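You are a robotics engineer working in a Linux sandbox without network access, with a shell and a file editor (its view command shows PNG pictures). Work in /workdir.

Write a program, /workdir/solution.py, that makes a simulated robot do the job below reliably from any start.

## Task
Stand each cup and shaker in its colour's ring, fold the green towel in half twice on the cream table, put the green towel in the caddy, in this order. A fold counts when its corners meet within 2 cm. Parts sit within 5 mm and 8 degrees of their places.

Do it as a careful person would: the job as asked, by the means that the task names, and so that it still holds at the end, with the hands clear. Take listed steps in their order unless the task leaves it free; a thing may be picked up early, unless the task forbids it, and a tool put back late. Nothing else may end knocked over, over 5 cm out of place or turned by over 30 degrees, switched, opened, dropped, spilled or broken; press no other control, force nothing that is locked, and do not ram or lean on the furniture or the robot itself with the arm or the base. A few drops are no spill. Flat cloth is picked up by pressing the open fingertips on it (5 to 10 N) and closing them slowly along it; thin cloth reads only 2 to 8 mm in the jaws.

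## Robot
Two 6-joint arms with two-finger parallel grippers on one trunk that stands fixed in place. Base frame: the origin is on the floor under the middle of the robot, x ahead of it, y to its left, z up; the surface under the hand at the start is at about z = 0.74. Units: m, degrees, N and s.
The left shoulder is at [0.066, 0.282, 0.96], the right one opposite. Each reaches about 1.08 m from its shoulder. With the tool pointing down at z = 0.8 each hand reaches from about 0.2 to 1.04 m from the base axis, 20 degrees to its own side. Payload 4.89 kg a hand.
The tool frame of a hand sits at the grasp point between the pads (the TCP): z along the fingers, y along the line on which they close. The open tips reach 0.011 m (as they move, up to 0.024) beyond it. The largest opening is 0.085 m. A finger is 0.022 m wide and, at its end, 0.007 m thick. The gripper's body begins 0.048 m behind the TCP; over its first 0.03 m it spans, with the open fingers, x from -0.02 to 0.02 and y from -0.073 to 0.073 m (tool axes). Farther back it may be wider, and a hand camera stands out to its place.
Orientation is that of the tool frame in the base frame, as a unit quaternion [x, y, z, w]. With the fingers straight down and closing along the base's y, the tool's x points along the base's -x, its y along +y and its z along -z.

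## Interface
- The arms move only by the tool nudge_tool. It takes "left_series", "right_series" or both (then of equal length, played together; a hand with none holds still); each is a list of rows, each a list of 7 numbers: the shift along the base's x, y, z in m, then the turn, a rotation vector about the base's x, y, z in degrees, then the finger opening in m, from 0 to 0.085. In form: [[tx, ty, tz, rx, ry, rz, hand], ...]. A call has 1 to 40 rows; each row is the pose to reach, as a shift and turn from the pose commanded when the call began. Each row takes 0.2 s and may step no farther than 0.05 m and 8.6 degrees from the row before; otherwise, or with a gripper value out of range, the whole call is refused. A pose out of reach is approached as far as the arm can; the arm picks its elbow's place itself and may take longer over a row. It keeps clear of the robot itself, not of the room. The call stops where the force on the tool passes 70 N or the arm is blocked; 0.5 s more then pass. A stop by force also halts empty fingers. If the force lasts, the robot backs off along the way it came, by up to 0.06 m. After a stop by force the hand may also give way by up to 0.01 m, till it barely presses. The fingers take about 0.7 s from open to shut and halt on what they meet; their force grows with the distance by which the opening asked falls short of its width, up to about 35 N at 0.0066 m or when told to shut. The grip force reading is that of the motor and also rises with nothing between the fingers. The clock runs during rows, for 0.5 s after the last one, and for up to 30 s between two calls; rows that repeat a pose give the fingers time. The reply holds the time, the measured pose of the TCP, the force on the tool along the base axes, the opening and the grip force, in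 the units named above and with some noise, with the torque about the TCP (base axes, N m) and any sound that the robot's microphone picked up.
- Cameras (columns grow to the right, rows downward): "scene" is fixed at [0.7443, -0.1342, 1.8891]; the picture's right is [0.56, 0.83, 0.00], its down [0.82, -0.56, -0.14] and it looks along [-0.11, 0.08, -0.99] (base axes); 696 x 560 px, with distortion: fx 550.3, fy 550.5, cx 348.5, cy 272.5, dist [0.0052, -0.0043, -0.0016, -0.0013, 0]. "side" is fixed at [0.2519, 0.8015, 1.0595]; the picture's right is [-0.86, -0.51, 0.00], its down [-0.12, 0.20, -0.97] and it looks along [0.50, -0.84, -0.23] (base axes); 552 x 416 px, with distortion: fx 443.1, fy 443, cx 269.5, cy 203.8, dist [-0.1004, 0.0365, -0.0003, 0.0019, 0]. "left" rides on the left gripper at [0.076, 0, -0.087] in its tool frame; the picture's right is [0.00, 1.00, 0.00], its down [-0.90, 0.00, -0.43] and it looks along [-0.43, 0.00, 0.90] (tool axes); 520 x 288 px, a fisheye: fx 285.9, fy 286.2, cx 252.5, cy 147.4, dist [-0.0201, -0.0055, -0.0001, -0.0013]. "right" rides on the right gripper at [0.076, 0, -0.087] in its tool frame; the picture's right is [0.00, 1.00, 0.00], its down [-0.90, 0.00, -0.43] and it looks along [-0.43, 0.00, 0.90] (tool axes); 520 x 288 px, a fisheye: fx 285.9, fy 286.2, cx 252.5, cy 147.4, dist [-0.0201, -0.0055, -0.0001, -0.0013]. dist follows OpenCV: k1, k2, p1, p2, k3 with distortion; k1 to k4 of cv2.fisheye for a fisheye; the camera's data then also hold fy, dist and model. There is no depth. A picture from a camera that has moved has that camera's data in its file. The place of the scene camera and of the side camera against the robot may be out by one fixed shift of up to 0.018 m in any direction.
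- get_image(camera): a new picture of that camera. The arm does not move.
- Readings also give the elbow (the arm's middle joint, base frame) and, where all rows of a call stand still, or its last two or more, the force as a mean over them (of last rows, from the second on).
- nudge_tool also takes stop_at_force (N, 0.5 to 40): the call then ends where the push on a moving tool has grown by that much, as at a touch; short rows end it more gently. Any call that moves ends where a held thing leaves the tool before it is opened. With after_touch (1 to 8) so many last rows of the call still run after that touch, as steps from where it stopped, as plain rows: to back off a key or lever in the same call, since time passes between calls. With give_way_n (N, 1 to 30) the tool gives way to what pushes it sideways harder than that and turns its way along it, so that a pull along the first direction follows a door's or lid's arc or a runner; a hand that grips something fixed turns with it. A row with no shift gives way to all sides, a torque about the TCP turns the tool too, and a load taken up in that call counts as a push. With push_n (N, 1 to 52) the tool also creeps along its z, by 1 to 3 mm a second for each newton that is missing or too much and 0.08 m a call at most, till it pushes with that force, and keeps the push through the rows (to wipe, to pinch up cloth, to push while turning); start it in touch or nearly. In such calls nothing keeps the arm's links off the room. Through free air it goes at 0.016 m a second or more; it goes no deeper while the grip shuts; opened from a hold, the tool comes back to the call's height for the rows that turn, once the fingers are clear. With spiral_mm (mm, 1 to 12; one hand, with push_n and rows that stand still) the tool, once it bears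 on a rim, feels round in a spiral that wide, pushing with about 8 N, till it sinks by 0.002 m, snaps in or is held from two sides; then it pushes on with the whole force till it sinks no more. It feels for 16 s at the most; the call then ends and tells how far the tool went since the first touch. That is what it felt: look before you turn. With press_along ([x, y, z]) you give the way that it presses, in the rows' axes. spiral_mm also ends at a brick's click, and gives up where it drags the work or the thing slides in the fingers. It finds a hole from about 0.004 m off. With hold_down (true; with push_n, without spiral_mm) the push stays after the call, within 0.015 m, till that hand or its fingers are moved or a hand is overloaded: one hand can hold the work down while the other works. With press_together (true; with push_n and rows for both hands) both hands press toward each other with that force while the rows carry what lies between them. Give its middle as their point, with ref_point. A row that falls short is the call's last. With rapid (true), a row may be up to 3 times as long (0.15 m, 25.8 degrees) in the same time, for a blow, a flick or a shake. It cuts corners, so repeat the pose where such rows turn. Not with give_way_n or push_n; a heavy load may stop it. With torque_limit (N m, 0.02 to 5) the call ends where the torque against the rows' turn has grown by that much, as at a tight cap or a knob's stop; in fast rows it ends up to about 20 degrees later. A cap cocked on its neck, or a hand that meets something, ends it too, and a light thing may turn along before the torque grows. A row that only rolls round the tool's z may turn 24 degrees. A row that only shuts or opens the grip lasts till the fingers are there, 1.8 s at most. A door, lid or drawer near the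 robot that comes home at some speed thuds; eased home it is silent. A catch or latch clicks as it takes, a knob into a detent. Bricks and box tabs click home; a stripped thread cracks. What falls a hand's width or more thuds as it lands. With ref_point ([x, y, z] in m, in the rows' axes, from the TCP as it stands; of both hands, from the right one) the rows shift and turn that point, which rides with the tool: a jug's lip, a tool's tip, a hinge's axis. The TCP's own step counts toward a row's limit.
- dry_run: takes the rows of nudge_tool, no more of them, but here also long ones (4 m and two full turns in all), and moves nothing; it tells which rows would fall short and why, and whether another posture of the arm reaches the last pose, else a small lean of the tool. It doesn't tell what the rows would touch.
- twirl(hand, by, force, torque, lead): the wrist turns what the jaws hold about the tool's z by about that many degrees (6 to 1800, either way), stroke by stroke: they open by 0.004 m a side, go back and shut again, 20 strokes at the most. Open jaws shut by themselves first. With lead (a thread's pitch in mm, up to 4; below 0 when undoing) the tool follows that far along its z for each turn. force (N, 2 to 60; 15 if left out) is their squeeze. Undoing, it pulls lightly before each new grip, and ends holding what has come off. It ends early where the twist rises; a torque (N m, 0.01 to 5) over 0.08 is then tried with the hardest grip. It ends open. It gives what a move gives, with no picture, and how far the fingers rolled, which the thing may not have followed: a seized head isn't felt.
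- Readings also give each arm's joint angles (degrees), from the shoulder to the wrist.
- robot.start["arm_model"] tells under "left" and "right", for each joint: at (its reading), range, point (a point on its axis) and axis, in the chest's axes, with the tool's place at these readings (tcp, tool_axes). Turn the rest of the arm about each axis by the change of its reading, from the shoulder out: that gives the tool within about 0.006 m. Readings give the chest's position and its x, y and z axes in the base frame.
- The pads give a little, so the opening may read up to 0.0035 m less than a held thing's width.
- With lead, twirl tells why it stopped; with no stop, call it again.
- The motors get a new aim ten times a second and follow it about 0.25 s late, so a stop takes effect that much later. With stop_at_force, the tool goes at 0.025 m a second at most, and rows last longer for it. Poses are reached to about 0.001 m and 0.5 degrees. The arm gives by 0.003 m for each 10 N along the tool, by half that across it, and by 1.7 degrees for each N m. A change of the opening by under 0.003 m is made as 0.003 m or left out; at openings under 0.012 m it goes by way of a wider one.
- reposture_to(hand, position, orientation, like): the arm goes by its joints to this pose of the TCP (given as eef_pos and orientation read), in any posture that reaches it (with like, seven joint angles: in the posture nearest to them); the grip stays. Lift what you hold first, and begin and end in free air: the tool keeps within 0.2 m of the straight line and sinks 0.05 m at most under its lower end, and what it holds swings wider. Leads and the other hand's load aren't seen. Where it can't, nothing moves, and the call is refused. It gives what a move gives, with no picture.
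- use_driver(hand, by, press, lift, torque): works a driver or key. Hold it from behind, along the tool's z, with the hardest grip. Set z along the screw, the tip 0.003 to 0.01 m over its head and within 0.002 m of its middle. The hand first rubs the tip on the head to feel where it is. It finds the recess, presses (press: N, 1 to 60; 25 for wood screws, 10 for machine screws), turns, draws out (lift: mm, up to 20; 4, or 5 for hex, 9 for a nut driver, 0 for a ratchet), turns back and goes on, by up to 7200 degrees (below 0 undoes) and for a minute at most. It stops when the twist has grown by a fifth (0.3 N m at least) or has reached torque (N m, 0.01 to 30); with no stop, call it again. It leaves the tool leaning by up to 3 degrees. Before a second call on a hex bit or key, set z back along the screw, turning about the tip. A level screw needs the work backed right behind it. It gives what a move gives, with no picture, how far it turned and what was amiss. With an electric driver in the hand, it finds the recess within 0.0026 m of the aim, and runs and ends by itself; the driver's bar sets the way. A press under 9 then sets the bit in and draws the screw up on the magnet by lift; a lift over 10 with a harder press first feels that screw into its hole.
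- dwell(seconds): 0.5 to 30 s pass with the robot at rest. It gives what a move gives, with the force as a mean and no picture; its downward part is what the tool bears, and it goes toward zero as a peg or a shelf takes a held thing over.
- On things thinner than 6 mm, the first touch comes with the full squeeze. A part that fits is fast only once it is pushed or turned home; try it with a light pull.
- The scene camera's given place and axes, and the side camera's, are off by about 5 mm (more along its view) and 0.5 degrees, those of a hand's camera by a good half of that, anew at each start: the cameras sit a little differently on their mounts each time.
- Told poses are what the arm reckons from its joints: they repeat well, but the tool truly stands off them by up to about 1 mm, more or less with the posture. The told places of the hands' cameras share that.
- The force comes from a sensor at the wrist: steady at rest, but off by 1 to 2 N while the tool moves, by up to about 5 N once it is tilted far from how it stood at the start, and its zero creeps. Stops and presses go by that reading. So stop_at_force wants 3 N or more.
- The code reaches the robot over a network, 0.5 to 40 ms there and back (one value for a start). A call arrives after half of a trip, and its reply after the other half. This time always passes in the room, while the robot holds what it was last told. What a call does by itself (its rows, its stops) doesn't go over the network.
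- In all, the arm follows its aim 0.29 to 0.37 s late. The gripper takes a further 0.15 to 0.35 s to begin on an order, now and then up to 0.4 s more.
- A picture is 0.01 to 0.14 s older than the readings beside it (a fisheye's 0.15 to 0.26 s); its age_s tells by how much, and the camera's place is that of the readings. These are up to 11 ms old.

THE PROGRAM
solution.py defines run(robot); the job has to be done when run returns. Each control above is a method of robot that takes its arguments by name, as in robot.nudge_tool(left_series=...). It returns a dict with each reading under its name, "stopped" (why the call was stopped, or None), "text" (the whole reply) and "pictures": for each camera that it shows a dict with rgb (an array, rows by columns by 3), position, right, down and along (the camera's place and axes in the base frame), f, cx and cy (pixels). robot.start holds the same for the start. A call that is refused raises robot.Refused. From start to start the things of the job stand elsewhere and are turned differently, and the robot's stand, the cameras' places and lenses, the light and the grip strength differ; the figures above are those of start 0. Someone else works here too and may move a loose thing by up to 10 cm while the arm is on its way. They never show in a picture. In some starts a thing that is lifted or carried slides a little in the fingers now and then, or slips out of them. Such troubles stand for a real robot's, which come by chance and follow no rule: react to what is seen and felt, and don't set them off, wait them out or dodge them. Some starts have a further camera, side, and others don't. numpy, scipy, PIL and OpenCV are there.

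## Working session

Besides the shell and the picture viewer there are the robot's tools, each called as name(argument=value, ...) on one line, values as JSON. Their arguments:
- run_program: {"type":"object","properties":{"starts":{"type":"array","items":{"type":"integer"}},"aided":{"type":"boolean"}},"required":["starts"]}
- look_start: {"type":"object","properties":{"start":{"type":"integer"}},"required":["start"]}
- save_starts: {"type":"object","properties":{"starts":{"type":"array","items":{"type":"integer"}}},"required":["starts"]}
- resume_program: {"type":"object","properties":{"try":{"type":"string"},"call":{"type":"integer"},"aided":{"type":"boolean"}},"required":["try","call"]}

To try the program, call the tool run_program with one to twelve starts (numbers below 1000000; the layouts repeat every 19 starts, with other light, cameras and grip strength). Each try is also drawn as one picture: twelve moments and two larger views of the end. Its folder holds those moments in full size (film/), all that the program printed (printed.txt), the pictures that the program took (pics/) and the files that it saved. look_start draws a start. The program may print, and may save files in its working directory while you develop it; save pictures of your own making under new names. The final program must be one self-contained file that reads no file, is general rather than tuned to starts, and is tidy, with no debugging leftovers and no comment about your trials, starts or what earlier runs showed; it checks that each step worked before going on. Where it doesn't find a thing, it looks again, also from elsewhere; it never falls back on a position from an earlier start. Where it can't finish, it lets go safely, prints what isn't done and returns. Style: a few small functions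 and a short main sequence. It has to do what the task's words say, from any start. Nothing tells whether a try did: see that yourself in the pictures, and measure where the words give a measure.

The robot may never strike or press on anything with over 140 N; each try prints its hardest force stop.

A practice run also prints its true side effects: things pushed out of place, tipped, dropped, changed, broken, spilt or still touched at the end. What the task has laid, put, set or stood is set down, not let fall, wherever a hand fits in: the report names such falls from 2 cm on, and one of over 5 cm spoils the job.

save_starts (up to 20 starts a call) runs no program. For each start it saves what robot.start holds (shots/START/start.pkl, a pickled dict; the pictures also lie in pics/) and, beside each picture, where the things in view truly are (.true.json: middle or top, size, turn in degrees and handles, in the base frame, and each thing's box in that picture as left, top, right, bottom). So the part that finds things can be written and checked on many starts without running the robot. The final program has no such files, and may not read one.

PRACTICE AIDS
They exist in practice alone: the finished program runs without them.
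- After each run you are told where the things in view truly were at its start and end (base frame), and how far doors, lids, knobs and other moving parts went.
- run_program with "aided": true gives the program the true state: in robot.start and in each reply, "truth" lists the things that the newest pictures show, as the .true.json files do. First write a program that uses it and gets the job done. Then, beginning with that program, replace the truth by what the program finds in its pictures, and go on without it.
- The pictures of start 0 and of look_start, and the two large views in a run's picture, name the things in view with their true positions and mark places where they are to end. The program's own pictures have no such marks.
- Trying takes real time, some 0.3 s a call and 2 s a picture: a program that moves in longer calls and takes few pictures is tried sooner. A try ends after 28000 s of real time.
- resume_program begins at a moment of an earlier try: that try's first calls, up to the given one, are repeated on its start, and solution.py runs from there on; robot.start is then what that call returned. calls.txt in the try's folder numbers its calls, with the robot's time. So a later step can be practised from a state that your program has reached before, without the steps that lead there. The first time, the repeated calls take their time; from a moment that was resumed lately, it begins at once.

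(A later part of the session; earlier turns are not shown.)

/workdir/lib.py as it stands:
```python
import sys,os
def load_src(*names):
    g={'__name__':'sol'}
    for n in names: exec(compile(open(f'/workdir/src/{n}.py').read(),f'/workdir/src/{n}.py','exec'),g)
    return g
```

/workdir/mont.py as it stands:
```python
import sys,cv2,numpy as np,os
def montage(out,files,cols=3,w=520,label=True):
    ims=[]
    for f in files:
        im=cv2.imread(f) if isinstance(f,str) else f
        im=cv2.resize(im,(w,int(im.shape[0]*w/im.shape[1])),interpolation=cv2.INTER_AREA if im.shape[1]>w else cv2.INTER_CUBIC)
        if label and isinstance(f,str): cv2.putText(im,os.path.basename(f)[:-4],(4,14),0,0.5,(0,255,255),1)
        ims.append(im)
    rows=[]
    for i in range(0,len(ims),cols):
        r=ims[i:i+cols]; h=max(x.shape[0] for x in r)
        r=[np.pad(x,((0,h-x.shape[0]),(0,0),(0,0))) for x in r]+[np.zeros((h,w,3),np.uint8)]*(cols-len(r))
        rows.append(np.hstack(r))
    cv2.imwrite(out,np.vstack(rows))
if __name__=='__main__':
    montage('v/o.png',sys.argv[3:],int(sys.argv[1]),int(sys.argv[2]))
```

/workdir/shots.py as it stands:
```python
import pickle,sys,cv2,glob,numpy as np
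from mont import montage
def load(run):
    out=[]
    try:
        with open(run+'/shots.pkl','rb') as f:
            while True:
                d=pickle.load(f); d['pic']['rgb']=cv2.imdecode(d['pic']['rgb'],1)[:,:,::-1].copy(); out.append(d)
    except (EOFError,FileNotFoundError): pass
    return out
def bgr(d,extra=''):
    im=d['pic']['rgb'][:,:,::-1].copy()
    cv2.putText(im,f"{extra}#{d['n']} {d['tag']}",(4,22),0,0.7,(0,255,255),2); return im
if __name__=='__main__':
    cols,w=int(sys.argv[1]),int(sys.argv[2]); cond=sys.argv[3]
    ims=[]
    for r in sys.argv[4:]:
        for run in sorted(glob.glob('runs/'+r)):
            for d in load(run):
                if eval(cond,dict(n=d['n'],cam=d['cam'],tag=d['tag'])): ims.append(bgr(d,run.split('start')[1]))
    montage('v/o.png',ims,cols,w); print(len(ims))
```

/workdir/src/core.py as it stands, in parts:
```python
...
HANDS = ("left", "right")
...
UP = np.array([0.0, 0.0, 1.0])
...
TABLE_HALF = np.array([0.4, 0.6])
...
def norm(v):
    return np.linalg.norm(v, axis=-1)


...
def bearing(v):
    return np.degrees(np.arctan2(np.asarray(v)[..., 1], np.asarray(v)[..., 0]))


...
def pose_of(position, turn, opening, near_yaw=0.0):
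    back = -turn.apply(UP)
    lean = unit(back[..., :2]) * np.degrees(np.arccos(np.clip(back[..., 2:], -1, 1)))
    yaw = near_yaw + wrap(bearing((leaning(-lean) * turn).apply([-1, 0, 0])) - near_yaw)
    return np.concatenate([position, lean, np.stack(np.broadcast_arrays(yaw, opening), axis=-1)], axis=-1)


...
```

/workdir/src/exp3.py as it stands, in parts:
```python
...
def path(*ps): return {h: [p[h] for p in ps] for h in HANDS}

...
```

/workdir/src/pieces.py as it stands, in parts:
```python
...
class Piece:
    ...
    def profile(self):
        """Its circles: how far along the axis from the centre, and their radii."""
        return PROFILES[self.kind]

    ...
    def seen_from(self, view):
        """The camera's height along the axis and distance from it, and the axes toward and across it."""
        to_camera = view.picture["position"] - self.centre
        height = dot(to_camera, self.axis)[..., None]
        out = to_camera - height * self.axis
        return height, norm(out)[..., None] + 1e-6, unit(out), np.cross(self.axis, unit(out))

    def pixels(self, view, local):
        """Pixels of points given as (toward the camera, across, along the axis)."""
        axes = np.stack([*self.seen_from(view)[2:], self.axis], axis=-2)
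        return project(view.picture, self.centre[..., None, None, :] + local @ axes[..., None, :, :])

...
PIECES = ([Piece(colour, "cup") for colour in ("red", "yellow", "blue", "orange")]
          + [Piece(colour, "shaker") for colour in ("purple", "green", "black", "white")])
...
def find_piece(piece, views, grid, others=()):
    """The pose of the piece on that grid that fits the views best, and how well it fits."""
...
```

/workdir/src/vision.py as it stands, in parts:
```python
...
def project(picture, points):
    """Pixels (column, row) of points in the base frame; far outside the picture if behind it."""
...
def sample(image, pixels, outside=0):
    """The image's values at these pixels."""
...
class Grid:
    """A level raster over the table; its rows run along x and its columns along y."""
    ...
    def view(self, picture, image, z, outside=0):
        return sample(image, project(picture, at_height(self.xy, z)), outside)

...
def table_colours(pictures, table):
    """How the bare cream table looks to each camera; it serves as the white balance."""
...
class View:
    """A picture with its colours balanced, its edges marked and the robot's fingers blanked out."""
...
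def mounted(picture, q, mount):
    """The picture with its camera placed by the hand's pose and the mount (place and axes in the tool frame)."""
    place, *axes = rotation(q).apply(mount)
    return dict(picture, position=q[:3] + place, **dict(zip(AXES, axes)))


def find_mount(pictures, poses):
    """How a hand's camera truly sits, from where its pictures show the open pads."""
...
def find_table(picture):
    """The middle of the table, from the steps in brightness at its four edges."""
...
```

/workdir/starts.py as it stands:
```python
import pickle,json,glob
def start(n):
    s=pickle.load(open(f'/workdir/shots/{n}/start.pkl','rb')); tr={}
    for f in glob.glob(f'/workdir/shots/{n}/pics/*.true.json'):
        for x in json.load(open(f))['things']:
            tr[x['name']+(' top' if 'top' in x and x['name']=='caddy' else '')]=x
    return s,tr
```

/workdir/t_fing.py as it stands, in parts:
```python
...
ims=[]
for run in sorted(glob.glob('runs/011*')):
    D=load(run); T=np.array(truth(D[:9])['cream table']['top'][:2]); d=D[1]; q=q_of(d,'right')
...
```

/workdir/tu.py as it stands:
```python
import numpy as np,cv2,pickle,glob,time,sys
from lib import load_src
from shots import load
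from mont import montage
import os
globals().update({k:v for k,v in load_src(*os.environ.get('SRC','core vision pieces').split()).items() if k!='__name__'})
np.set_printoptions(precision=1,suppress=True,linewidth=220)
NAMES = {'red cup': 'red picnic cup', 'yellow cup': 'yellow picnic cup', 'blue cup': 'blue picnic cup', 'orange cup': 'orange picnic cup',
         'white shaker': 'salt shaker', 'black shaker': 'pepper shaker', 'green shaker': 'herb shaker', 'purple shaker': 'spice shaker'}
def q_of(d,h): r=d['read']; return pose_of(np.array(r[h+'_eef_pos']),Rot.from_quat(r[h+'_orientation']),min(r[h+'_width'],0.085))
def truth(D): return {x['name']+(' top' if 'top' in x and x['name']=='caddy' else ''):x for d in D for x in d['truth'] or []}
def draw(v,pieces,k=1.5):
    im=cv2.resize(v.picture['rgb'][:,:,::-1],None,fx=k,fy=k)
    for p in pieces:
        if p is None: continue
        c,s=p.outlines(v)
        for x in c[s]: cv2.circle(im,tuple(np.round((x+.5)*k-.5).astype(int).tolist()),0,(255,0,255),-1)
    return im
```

```bash
cd /workdir && python3 -c "
from starts import start
import numpy as np
for n in range(19):
    s,t=start(n); T=np.array(t['cream table']['top'][:2]); tw=t['green towel']
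    print(n,T,'board',np.round(t['cup board']['centre'][:2]-T,2),t['cup board']['yaw'],'towel',np.round(tw['centre'][:2]-T,2),tw.get('size'), 'caddy', t['caddy']['yaw'], 'tilts',[t[k]['tilt'] for k in t if 'cup' in k and 'tilt' in t[k] and 'board' not in k or 'shaker' in k and 'tilt' in t[k]])
print({k:v for k,v in t.items() if k in ('green towel','caddy','caddy top')}); print(list(t))
"
```

```text
0 [ 0.639 -0.039] board [0.06 0.39] -90.0 towel [0.03 0.09] None caddy -90.0 tilts [0, 0, 14, 0, 90, 0, 0, 0]
1 [ 0.639 -0.039] board [0.09 0.39] -91.0 towel [ 0.06 -0.01] None caddy -90.0 tilts [0, 0, 0, 0, 0, 0, 0, 0]Traceback (most recent call last):
  File "<string>", line 6, in <module>
    print(n,T,'board',np.round(t['cup board']['centre'][:2]-T,2),t['cup board']['yaw'],'towel',np.round(tw['centre'][:2]-T,2),tw.get('size'), 'caddy', t['caddy']['yaw'], 'tilts',[t[k]['tilt'] for k in t if 'cup' in k and 'tilt' in t[k] and 'board' not in k or 'shaker' in k and 'tilt' in t[k]])
                                                                                                                                                       ~^^^^^^^^^
KeyError: 'caddy'
```

```bash
cd /workdir && cat > t_o.py <<'E'
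from tu import *
from starts import start
ims=[]
for n in (0,3,21,34):
    s,t=start(n); P=s['pictures']; T=find_table(P['scene']); W=table_colours(P,T); v=View(P['scene'],W['scene'])
    G=Grid(T,TABLE_HALF,0.002); ims.append(G.view(v.picture,v.picture['rgb'],0.77)[::-1,::-1,::-1].copy())
D=load('runs/011_start34'); ims+= [d['pic']['rgb'][:,:,::-1] for d in D if d['tag']=='survey'][:2]
ims+= [d['pic']['rgb'][:,:,::-1] for d in load('runs/011_start35') if 'held' in d['tag'] and d['cam']=='right'][:3]
ims=[cv2.resize(cv2.copyMakeBorder(i,0,max(0,int(i.shape[1]*2/3)-i.shape[0]),0,0,cv2.BORDER_CONSTANT),(600,400)) for i in ims]
montage('v/o.png',ims,3,560)
E
python3 t_o.py
```

```text
(no output)
```

View /workdir/v/o.png

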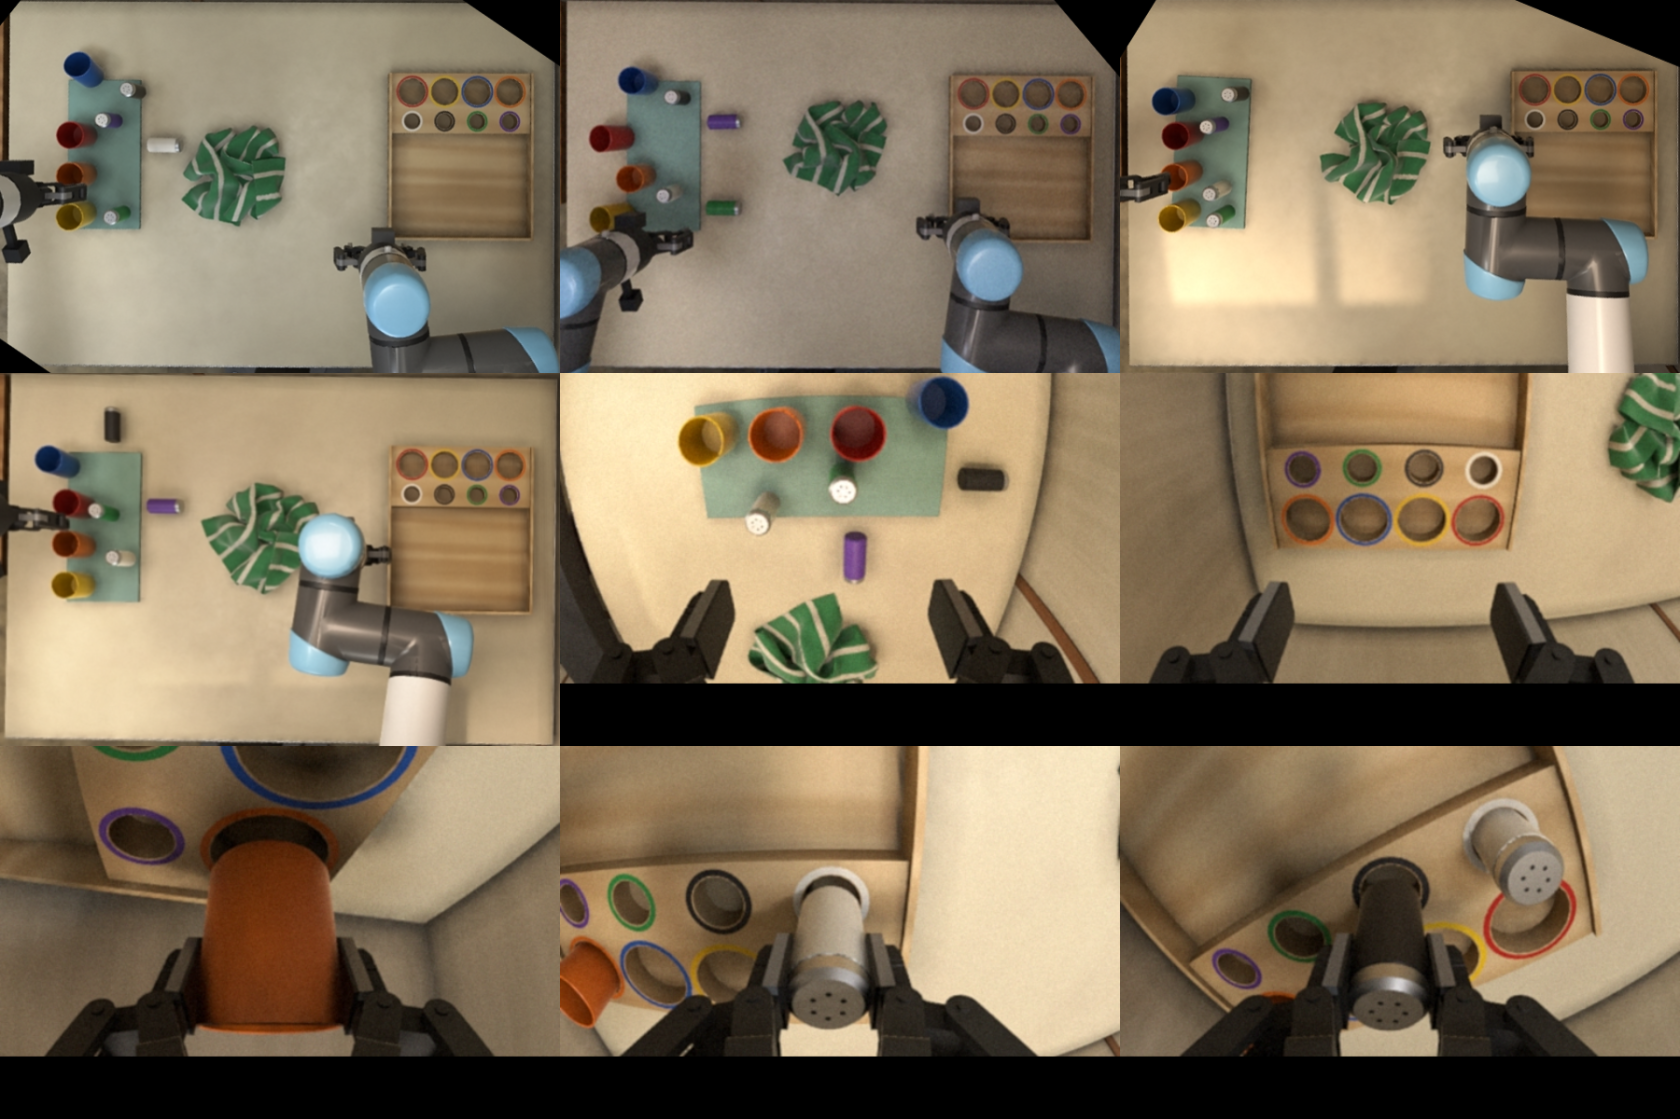

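```bash
cd /workdir && cat > t_find.py <<'E'
from tu import *
from starts import start
def calib(run):
    if not os.path.exists(run+'/room.pkl'):
        s,t=start(int(run.split('start')[1])); P=s['pictures']; T=find_table(P['scene']); W=table_colours(P,T)
        M={h:find_mount([P[h]],[pose_of(np.array(s[h+'_eef_pos']),Rot.from_quat(s[h+'_orientation']),0.085)]) for h in HANDS}
        pickle.dump((T,W,M),open(run+'/room.pkl','wb'))
    return pickle.load(open(run+'/room.pkl','rb'))
def mkview(d,cal):
    T,W,M=cal; return View(mounted(d['pic'],q_of(d,d['cam']),M[d['cam']]) if d['cam'] in HANDS else d['pic'],W[d['cam']],[q_of(d,h) for h in HANDS])
if __name__=='__main__':
  ims=[]
  for run in sorted(glob.glob('runs/'+sys.argv[1])):
    D=load(run); tr=truth(D[:8]); cal=calib(run); T=cal[0]
    V=[mkview(d,cal) for d in D if d['tag']=='survey' and d['cam']=='left'][:3]
    got=[]; t0=time.time(); out=[]; G=Grid(T,TABLE_HALF,0.005)
    for p in PIECES:
        f,sc=find_piece(p,V,G,got); x=tr[NAMES[p.name]]
        if f is None: out.append(p.colour+' NONE'); continue
        got.append(f); e=norm(f.centre-x['centre'])*1e3
        out.append('%s %.2f e%.0f t%.0f/%d%s'%(p.colour[:3],sc,e,f.tilt,x['tilt'],'!!' if e>6 or abs(f.tilt-x['tilt'])>6 else ''))
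    print(run[-2:],' | '.join(out),'%.0fs'%(time.time()-t0))
    if len(sys.argv)>2: print('   absent',[round(float(find_piece(p,V,G,got)[1]),2) for p in PIECES])
    ims.append(draw(V[0],got,1.5))
  montage('v/o.png',ims,2,780)
E
python3 t_find.py '011*' a
```

```text
19 red 0.50 e2 t0/0 | yel 0.43 e4 t0/0 | blu 0.64 e1 t17/14 | ora 0.38 e2 t0/0 | pur 0.35 e1 t0/0 | gre 0.31 e2 t0/0 | bla 0.39 e1 t0/0 | whi 0.22 e22 t81/90!! 4s
   absent [0.0, 0.01, 0.0, 0.05, 0.0, 0.15, 0.17, 0.12]
21 red 0.53 e1 t0/0 | yel 0.44 e3 t0/0 | blu 0.56 e2 t0/0 | ora 0.42 e1 t0/0 | pur 0.38 e0 t0/0 | gre 0.39 e4 t0/0 | bla 0.48 e3 t0/0 | whi 0.38 e1 t0/0 4s
   absent [0.0, 0.02, 0.0, 0.12, 0.0, 0.17, 0.09, 0.15]
22 red 0.67 e2 t19/16 | yel 0.55 e2 t20/17 | blu 0.71 e8 t0/0!! | ora 0.45 e8 t0/0!! | pur 0.48 e3 t90/90 | gre 0.39 e3 t90/90 | bla 0.49 e4 t0/0 | whi 0.41 e8 t0/0!! 4s
   absent [0.0, 0.01, 0.0, 0.08, 0.0, 0.19, 0.11, 0.18]
25 red 0.59 e3 t0/0 | yel 0.45 e9 t0/0!! | blu 0.61 e4 t0/0 | ora 0.47 e8 t0/0!! | pur 0.40 e3 t0/0 | gre 0.41 e8 t0/0!! | bla 0.46 e4 t0/0 | whi 0.32 e8 t0/0!! 4s
   absent [0.04, 0.02, 0.0, 0.07, 0.0, 0.13, 0.12, 0.11]
30 red 0.67 e3 t0/0 | yel 0.49 e8 t0/0!! | blu 0.66 e3 t0/0 | ora 0.11 e463 t88/0!! | pur 0.21 e12 t18/0!! | gre 0.14 e296 t90/0!! | bla 0.46 e4 t0/0 | whi 0.22 e23 t90/90!! 4s
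   absent [0.35, 0.12, 0.0, 0.4, 0.1, 0.13, 0.14, 0.12]
32 red 0.57 e8 t0/0!! | yel 0.62 e3 t20/17 | blu 0.69 e4 t0/0 | ora 0.45 e8 t0/0!! | pur 0.37 e8 t0/0!! | gre 0.10 e233 t77/0!! | bla 0.38 e3 t90/90 | whi 0.36 e9 t0/0!! 4s
   absent [0.01, 0.01, 0.0, 0.07, 0.0, 0.13, 0.11, 0.18]
34 red 0.49 e4 t0/0 | yel 0.44 e4 t0/0 | blu 0.58 e2 t0/0 | ora 0.41 e8 t0/0!! | pur 0.48 e1 t90/90 | gre 0.33 e2 t0/0 | bla 0.56 e2 t90/90 | whi 0.36 e3 t0/0 4s
   absent [0.02, 0.02, 0.0, 0.06, 0.0, 0.17, 0.09, 0.11]
35 red 0.58 e8 t0/0!! | yel 0.49 e8 t0/0!! | blu 0.60 e4 t0/0 | ora 0.45 e8 t0/0!! | pur 0.34 e8 t0/0!! | gre 0.47 e4 t0/0 | bla 0.53 e2 t0/0 | whi 0.38 e1 t0/0 5s
   absent [0.0, 0.03, 0.0, 0.11, 0.0, 0.12, 0.08, 0.13]
```

```bash
cd /workdir && cat > t_o.py <<'E'
from t_find import *
ims=[]
for n in (30,32,19):
    run=f'runs/011_start{n}'; D=load(run); cal=calib(run)
    V=[mkview(d,cal) for d in D if d['tag']=='survey' and d['cam']=='left'][:3]
    ims+=[v.picture['rgb'][:,:,::-1] for v in V]
    tr=truth(D[:8]); print(n,cal[1]['left'],[(p.colour,tr[NAMES[p.name]]['centre']) for p in PIECES if p.colour in ('orange','green','white')])
    for p in PIECES[3:6]+PIECES[7:]:
        print(p.colour,[np.round(sample(v.colour,project(v.picture,np.array(tr[NAMES[p.name]]['centre'])-(0,0,0.005))),2).tolist() for v in V][:2])
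montage('v/o.png',ims,3,560)
E
python3 t_o.py | sed 's/\(\.[0-9][0-9][0-9]\)[0-9]*/\1/g'
```

```text
30 [ 0.1 -0.2  5.4] [('orange', [0.713, 0.441, 0.783]), ('green', [0.708, 0.379, 0.784]), ('white', [0.692, 0.264, 0.756])]
orange [[0.409, -0.140, -0.689], [0.560, -0.239, -1.100]]
purple [[-0.0, 0.009, 0.029], [-0.009, 0.019, -0.039]]
green [[0.019, -0.0, -0.140], [-0.009, 0.019, 0.0]]
white [[0.0, -0.009, 0.150], [-0.019, -0.019, 0.159]]
32 [ 0.1 -0.2  5.2] [('orange', [0.782, 0.221, 0.783]), ('green', [0.784, 0.129, 0.784]), ('white', [0.726, 0.168, 0.784])]
orange [[0.469, -0.209, -0.759], [0.589, -0.360, -1.220]]
purple [[0.079, 0.370, -1.039], [-0.059, 0.070, 0.360]]
green [[-0.029, -0.070, -0.479], [-0.019, 0.019, 0.300]]
white [[-0.0, -0.070, -0.490], [-0.050, 0.050, 0.340]]
19 [ 0.1 -0.2  4.9] [('orange', [0.661, 0.391, 0.783]), ('green', [0.576, 0.306, 0.784]), ('white', [0.725, 0.213, 0.756])]
orange [[0.419, -0.150, -0.920], [0.589, -0.349, -1.330]]
purple [[-0.0, 0.050, -0.159], [-0.050, 0.280, -0.620]]
green [[-0.540, -0.389, -1.179], [0.0, 0.0, 0.0]]
white [[-0.0, 0.009, 0.119], [-0.019, 0.029, 0.230]]
```

View /workdir/v/o.png

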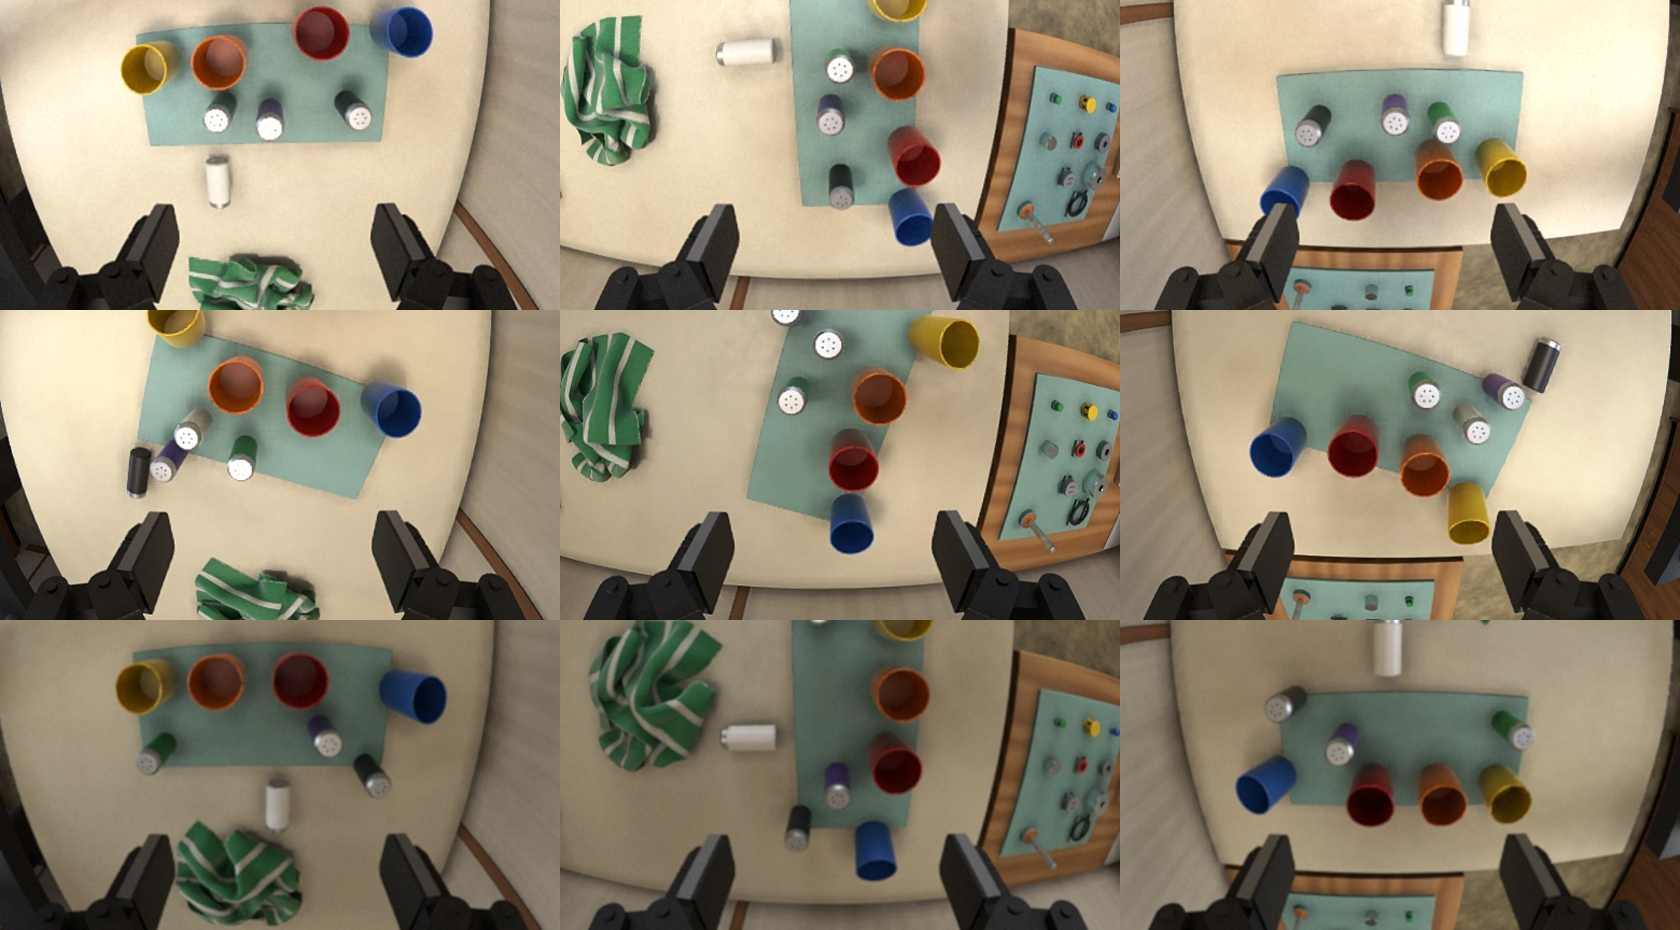

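```bash
cd /workdir && cat > t_hue.py <<'E'
from t_find import *
from collections import defaultdict
H=defaultdict(list)
def collect(V,tr,n):
    for p in PIECES[:7]:
        x=tr.get(NAMES[p.name])
        if x is None or x['tilt']>3: continue
        q=replace(p,centre=np.array(x['centre']),axis=UP); cs=[]
        along, side = np.meshgrid(np.linspace(-0.028, 0.028, 6), np.array([-0.6, 0, 0.6]) * q.profile[0, 1])
        for v in V:
            height, distance = (u[..., None] for u in q.seen_from(v)[:2]); px=q.pixels(v,np.stack([0*along,side,along],-1))
            surface = along + (height - along) * np.minimum(q.radius / distance, 1)
            ok=(sample(v.clear,px)>0.99)&~((surface>0.022)&(p.kind=='shaker')); cs.append(sample(v.colour,px)[ok])
        c=np.vstack(cs)
        if len(c)>8: m=np.median(c,0); H[p.colour].append((bearing(m),norm(m[:2]),m[2],n))
for run in sorted(glob.glob('runs/011*')):
    D=load(run); tr=truth(D[:8]); cal=calib(run)
    collect([mkview(d,cal) for d in D if d['tag']=='survey' and d['cam']=='left'][:3],tr,int(run[-2:]))
k0={k:len(v) for k,v in H.items()}
for n in range(39):
    s,t=start(n); P=s['pictures']; T=find_table(P['scene']); W=table_colours(P,T)
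    collect([View(P['left'],W['left'],[pose_of(np.array(s['left_eef_pos']),Rot.from_quat(s['left_orientation']),0.085)])],t,n)
np.set_printoptions(precision=2)
for k,v in H.items():
    v=np.array(v); print(k,len(v),'hue',np.percentile(v[:,0],[0,5,25,50,75,95,100]).round(0),'str',np.percentile(v[:,1],[0,10,50,100]),'light',np.percentile(v[:,2],[0,50,100]),'| survey',v[:k0[k],0].round(0))
E
python3 t_hue.py
```

```text
red 36 hue [-10.  -8.  -7.  -5.  -4.  -3.  -1.] str [0.83 0.94 1.06 1.74] light [-2.52 -1.51 -1.13] | survey [-3. -3. -6. -5. -5. -4. -7.]
yellow 38 hue [-81. -80. -79. -76. -73. -69. -68.] str [0.42 0.65 0.97 1.35] light [-1.36 -0.96 -0.55] | survey [-79. -73. -74. -78. -79. -76.]
orange 43 hue [-61. -56. -52. -45. -37. -30. -22.] str [0.51 0.66 0.98 1.75] light [-1.95 -1.21 -0.75] | survey [-37. -41. -35. -38. -30. -34. -36. -34.]
purple 21 hue [69. 70. 72. 73. 76. 80. 82.] str [0.34 0.41 0.64 0.74] light [-1.34 -0.95 -0.87] | survey [76. 73. 80. 72.]
green 7 hue [-147. -147. -146. -145. -143. -141. -140.] str [0.63 0.64 0.85 0.93] light [-1.27 -1.14 -1.01] | survey [-147. -140. -146. -143.]
black 26 hue [-168. -167. -161. -152. -133.  -94.  179.] str [0.05 0.07 0.12 0.18] light [-1.78 -1.52 -1.25] | survey [-168. -132. -151. -165. -159. -106.]
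blue 32 hue [  3.  91. 129. 132. 134. 137. 138.] str [0.48 0.64 0.74 1.18] light [-1.8  -1.21 -0.81] | survey [129. 129. 134. 129. 133. 132. 129.]
```

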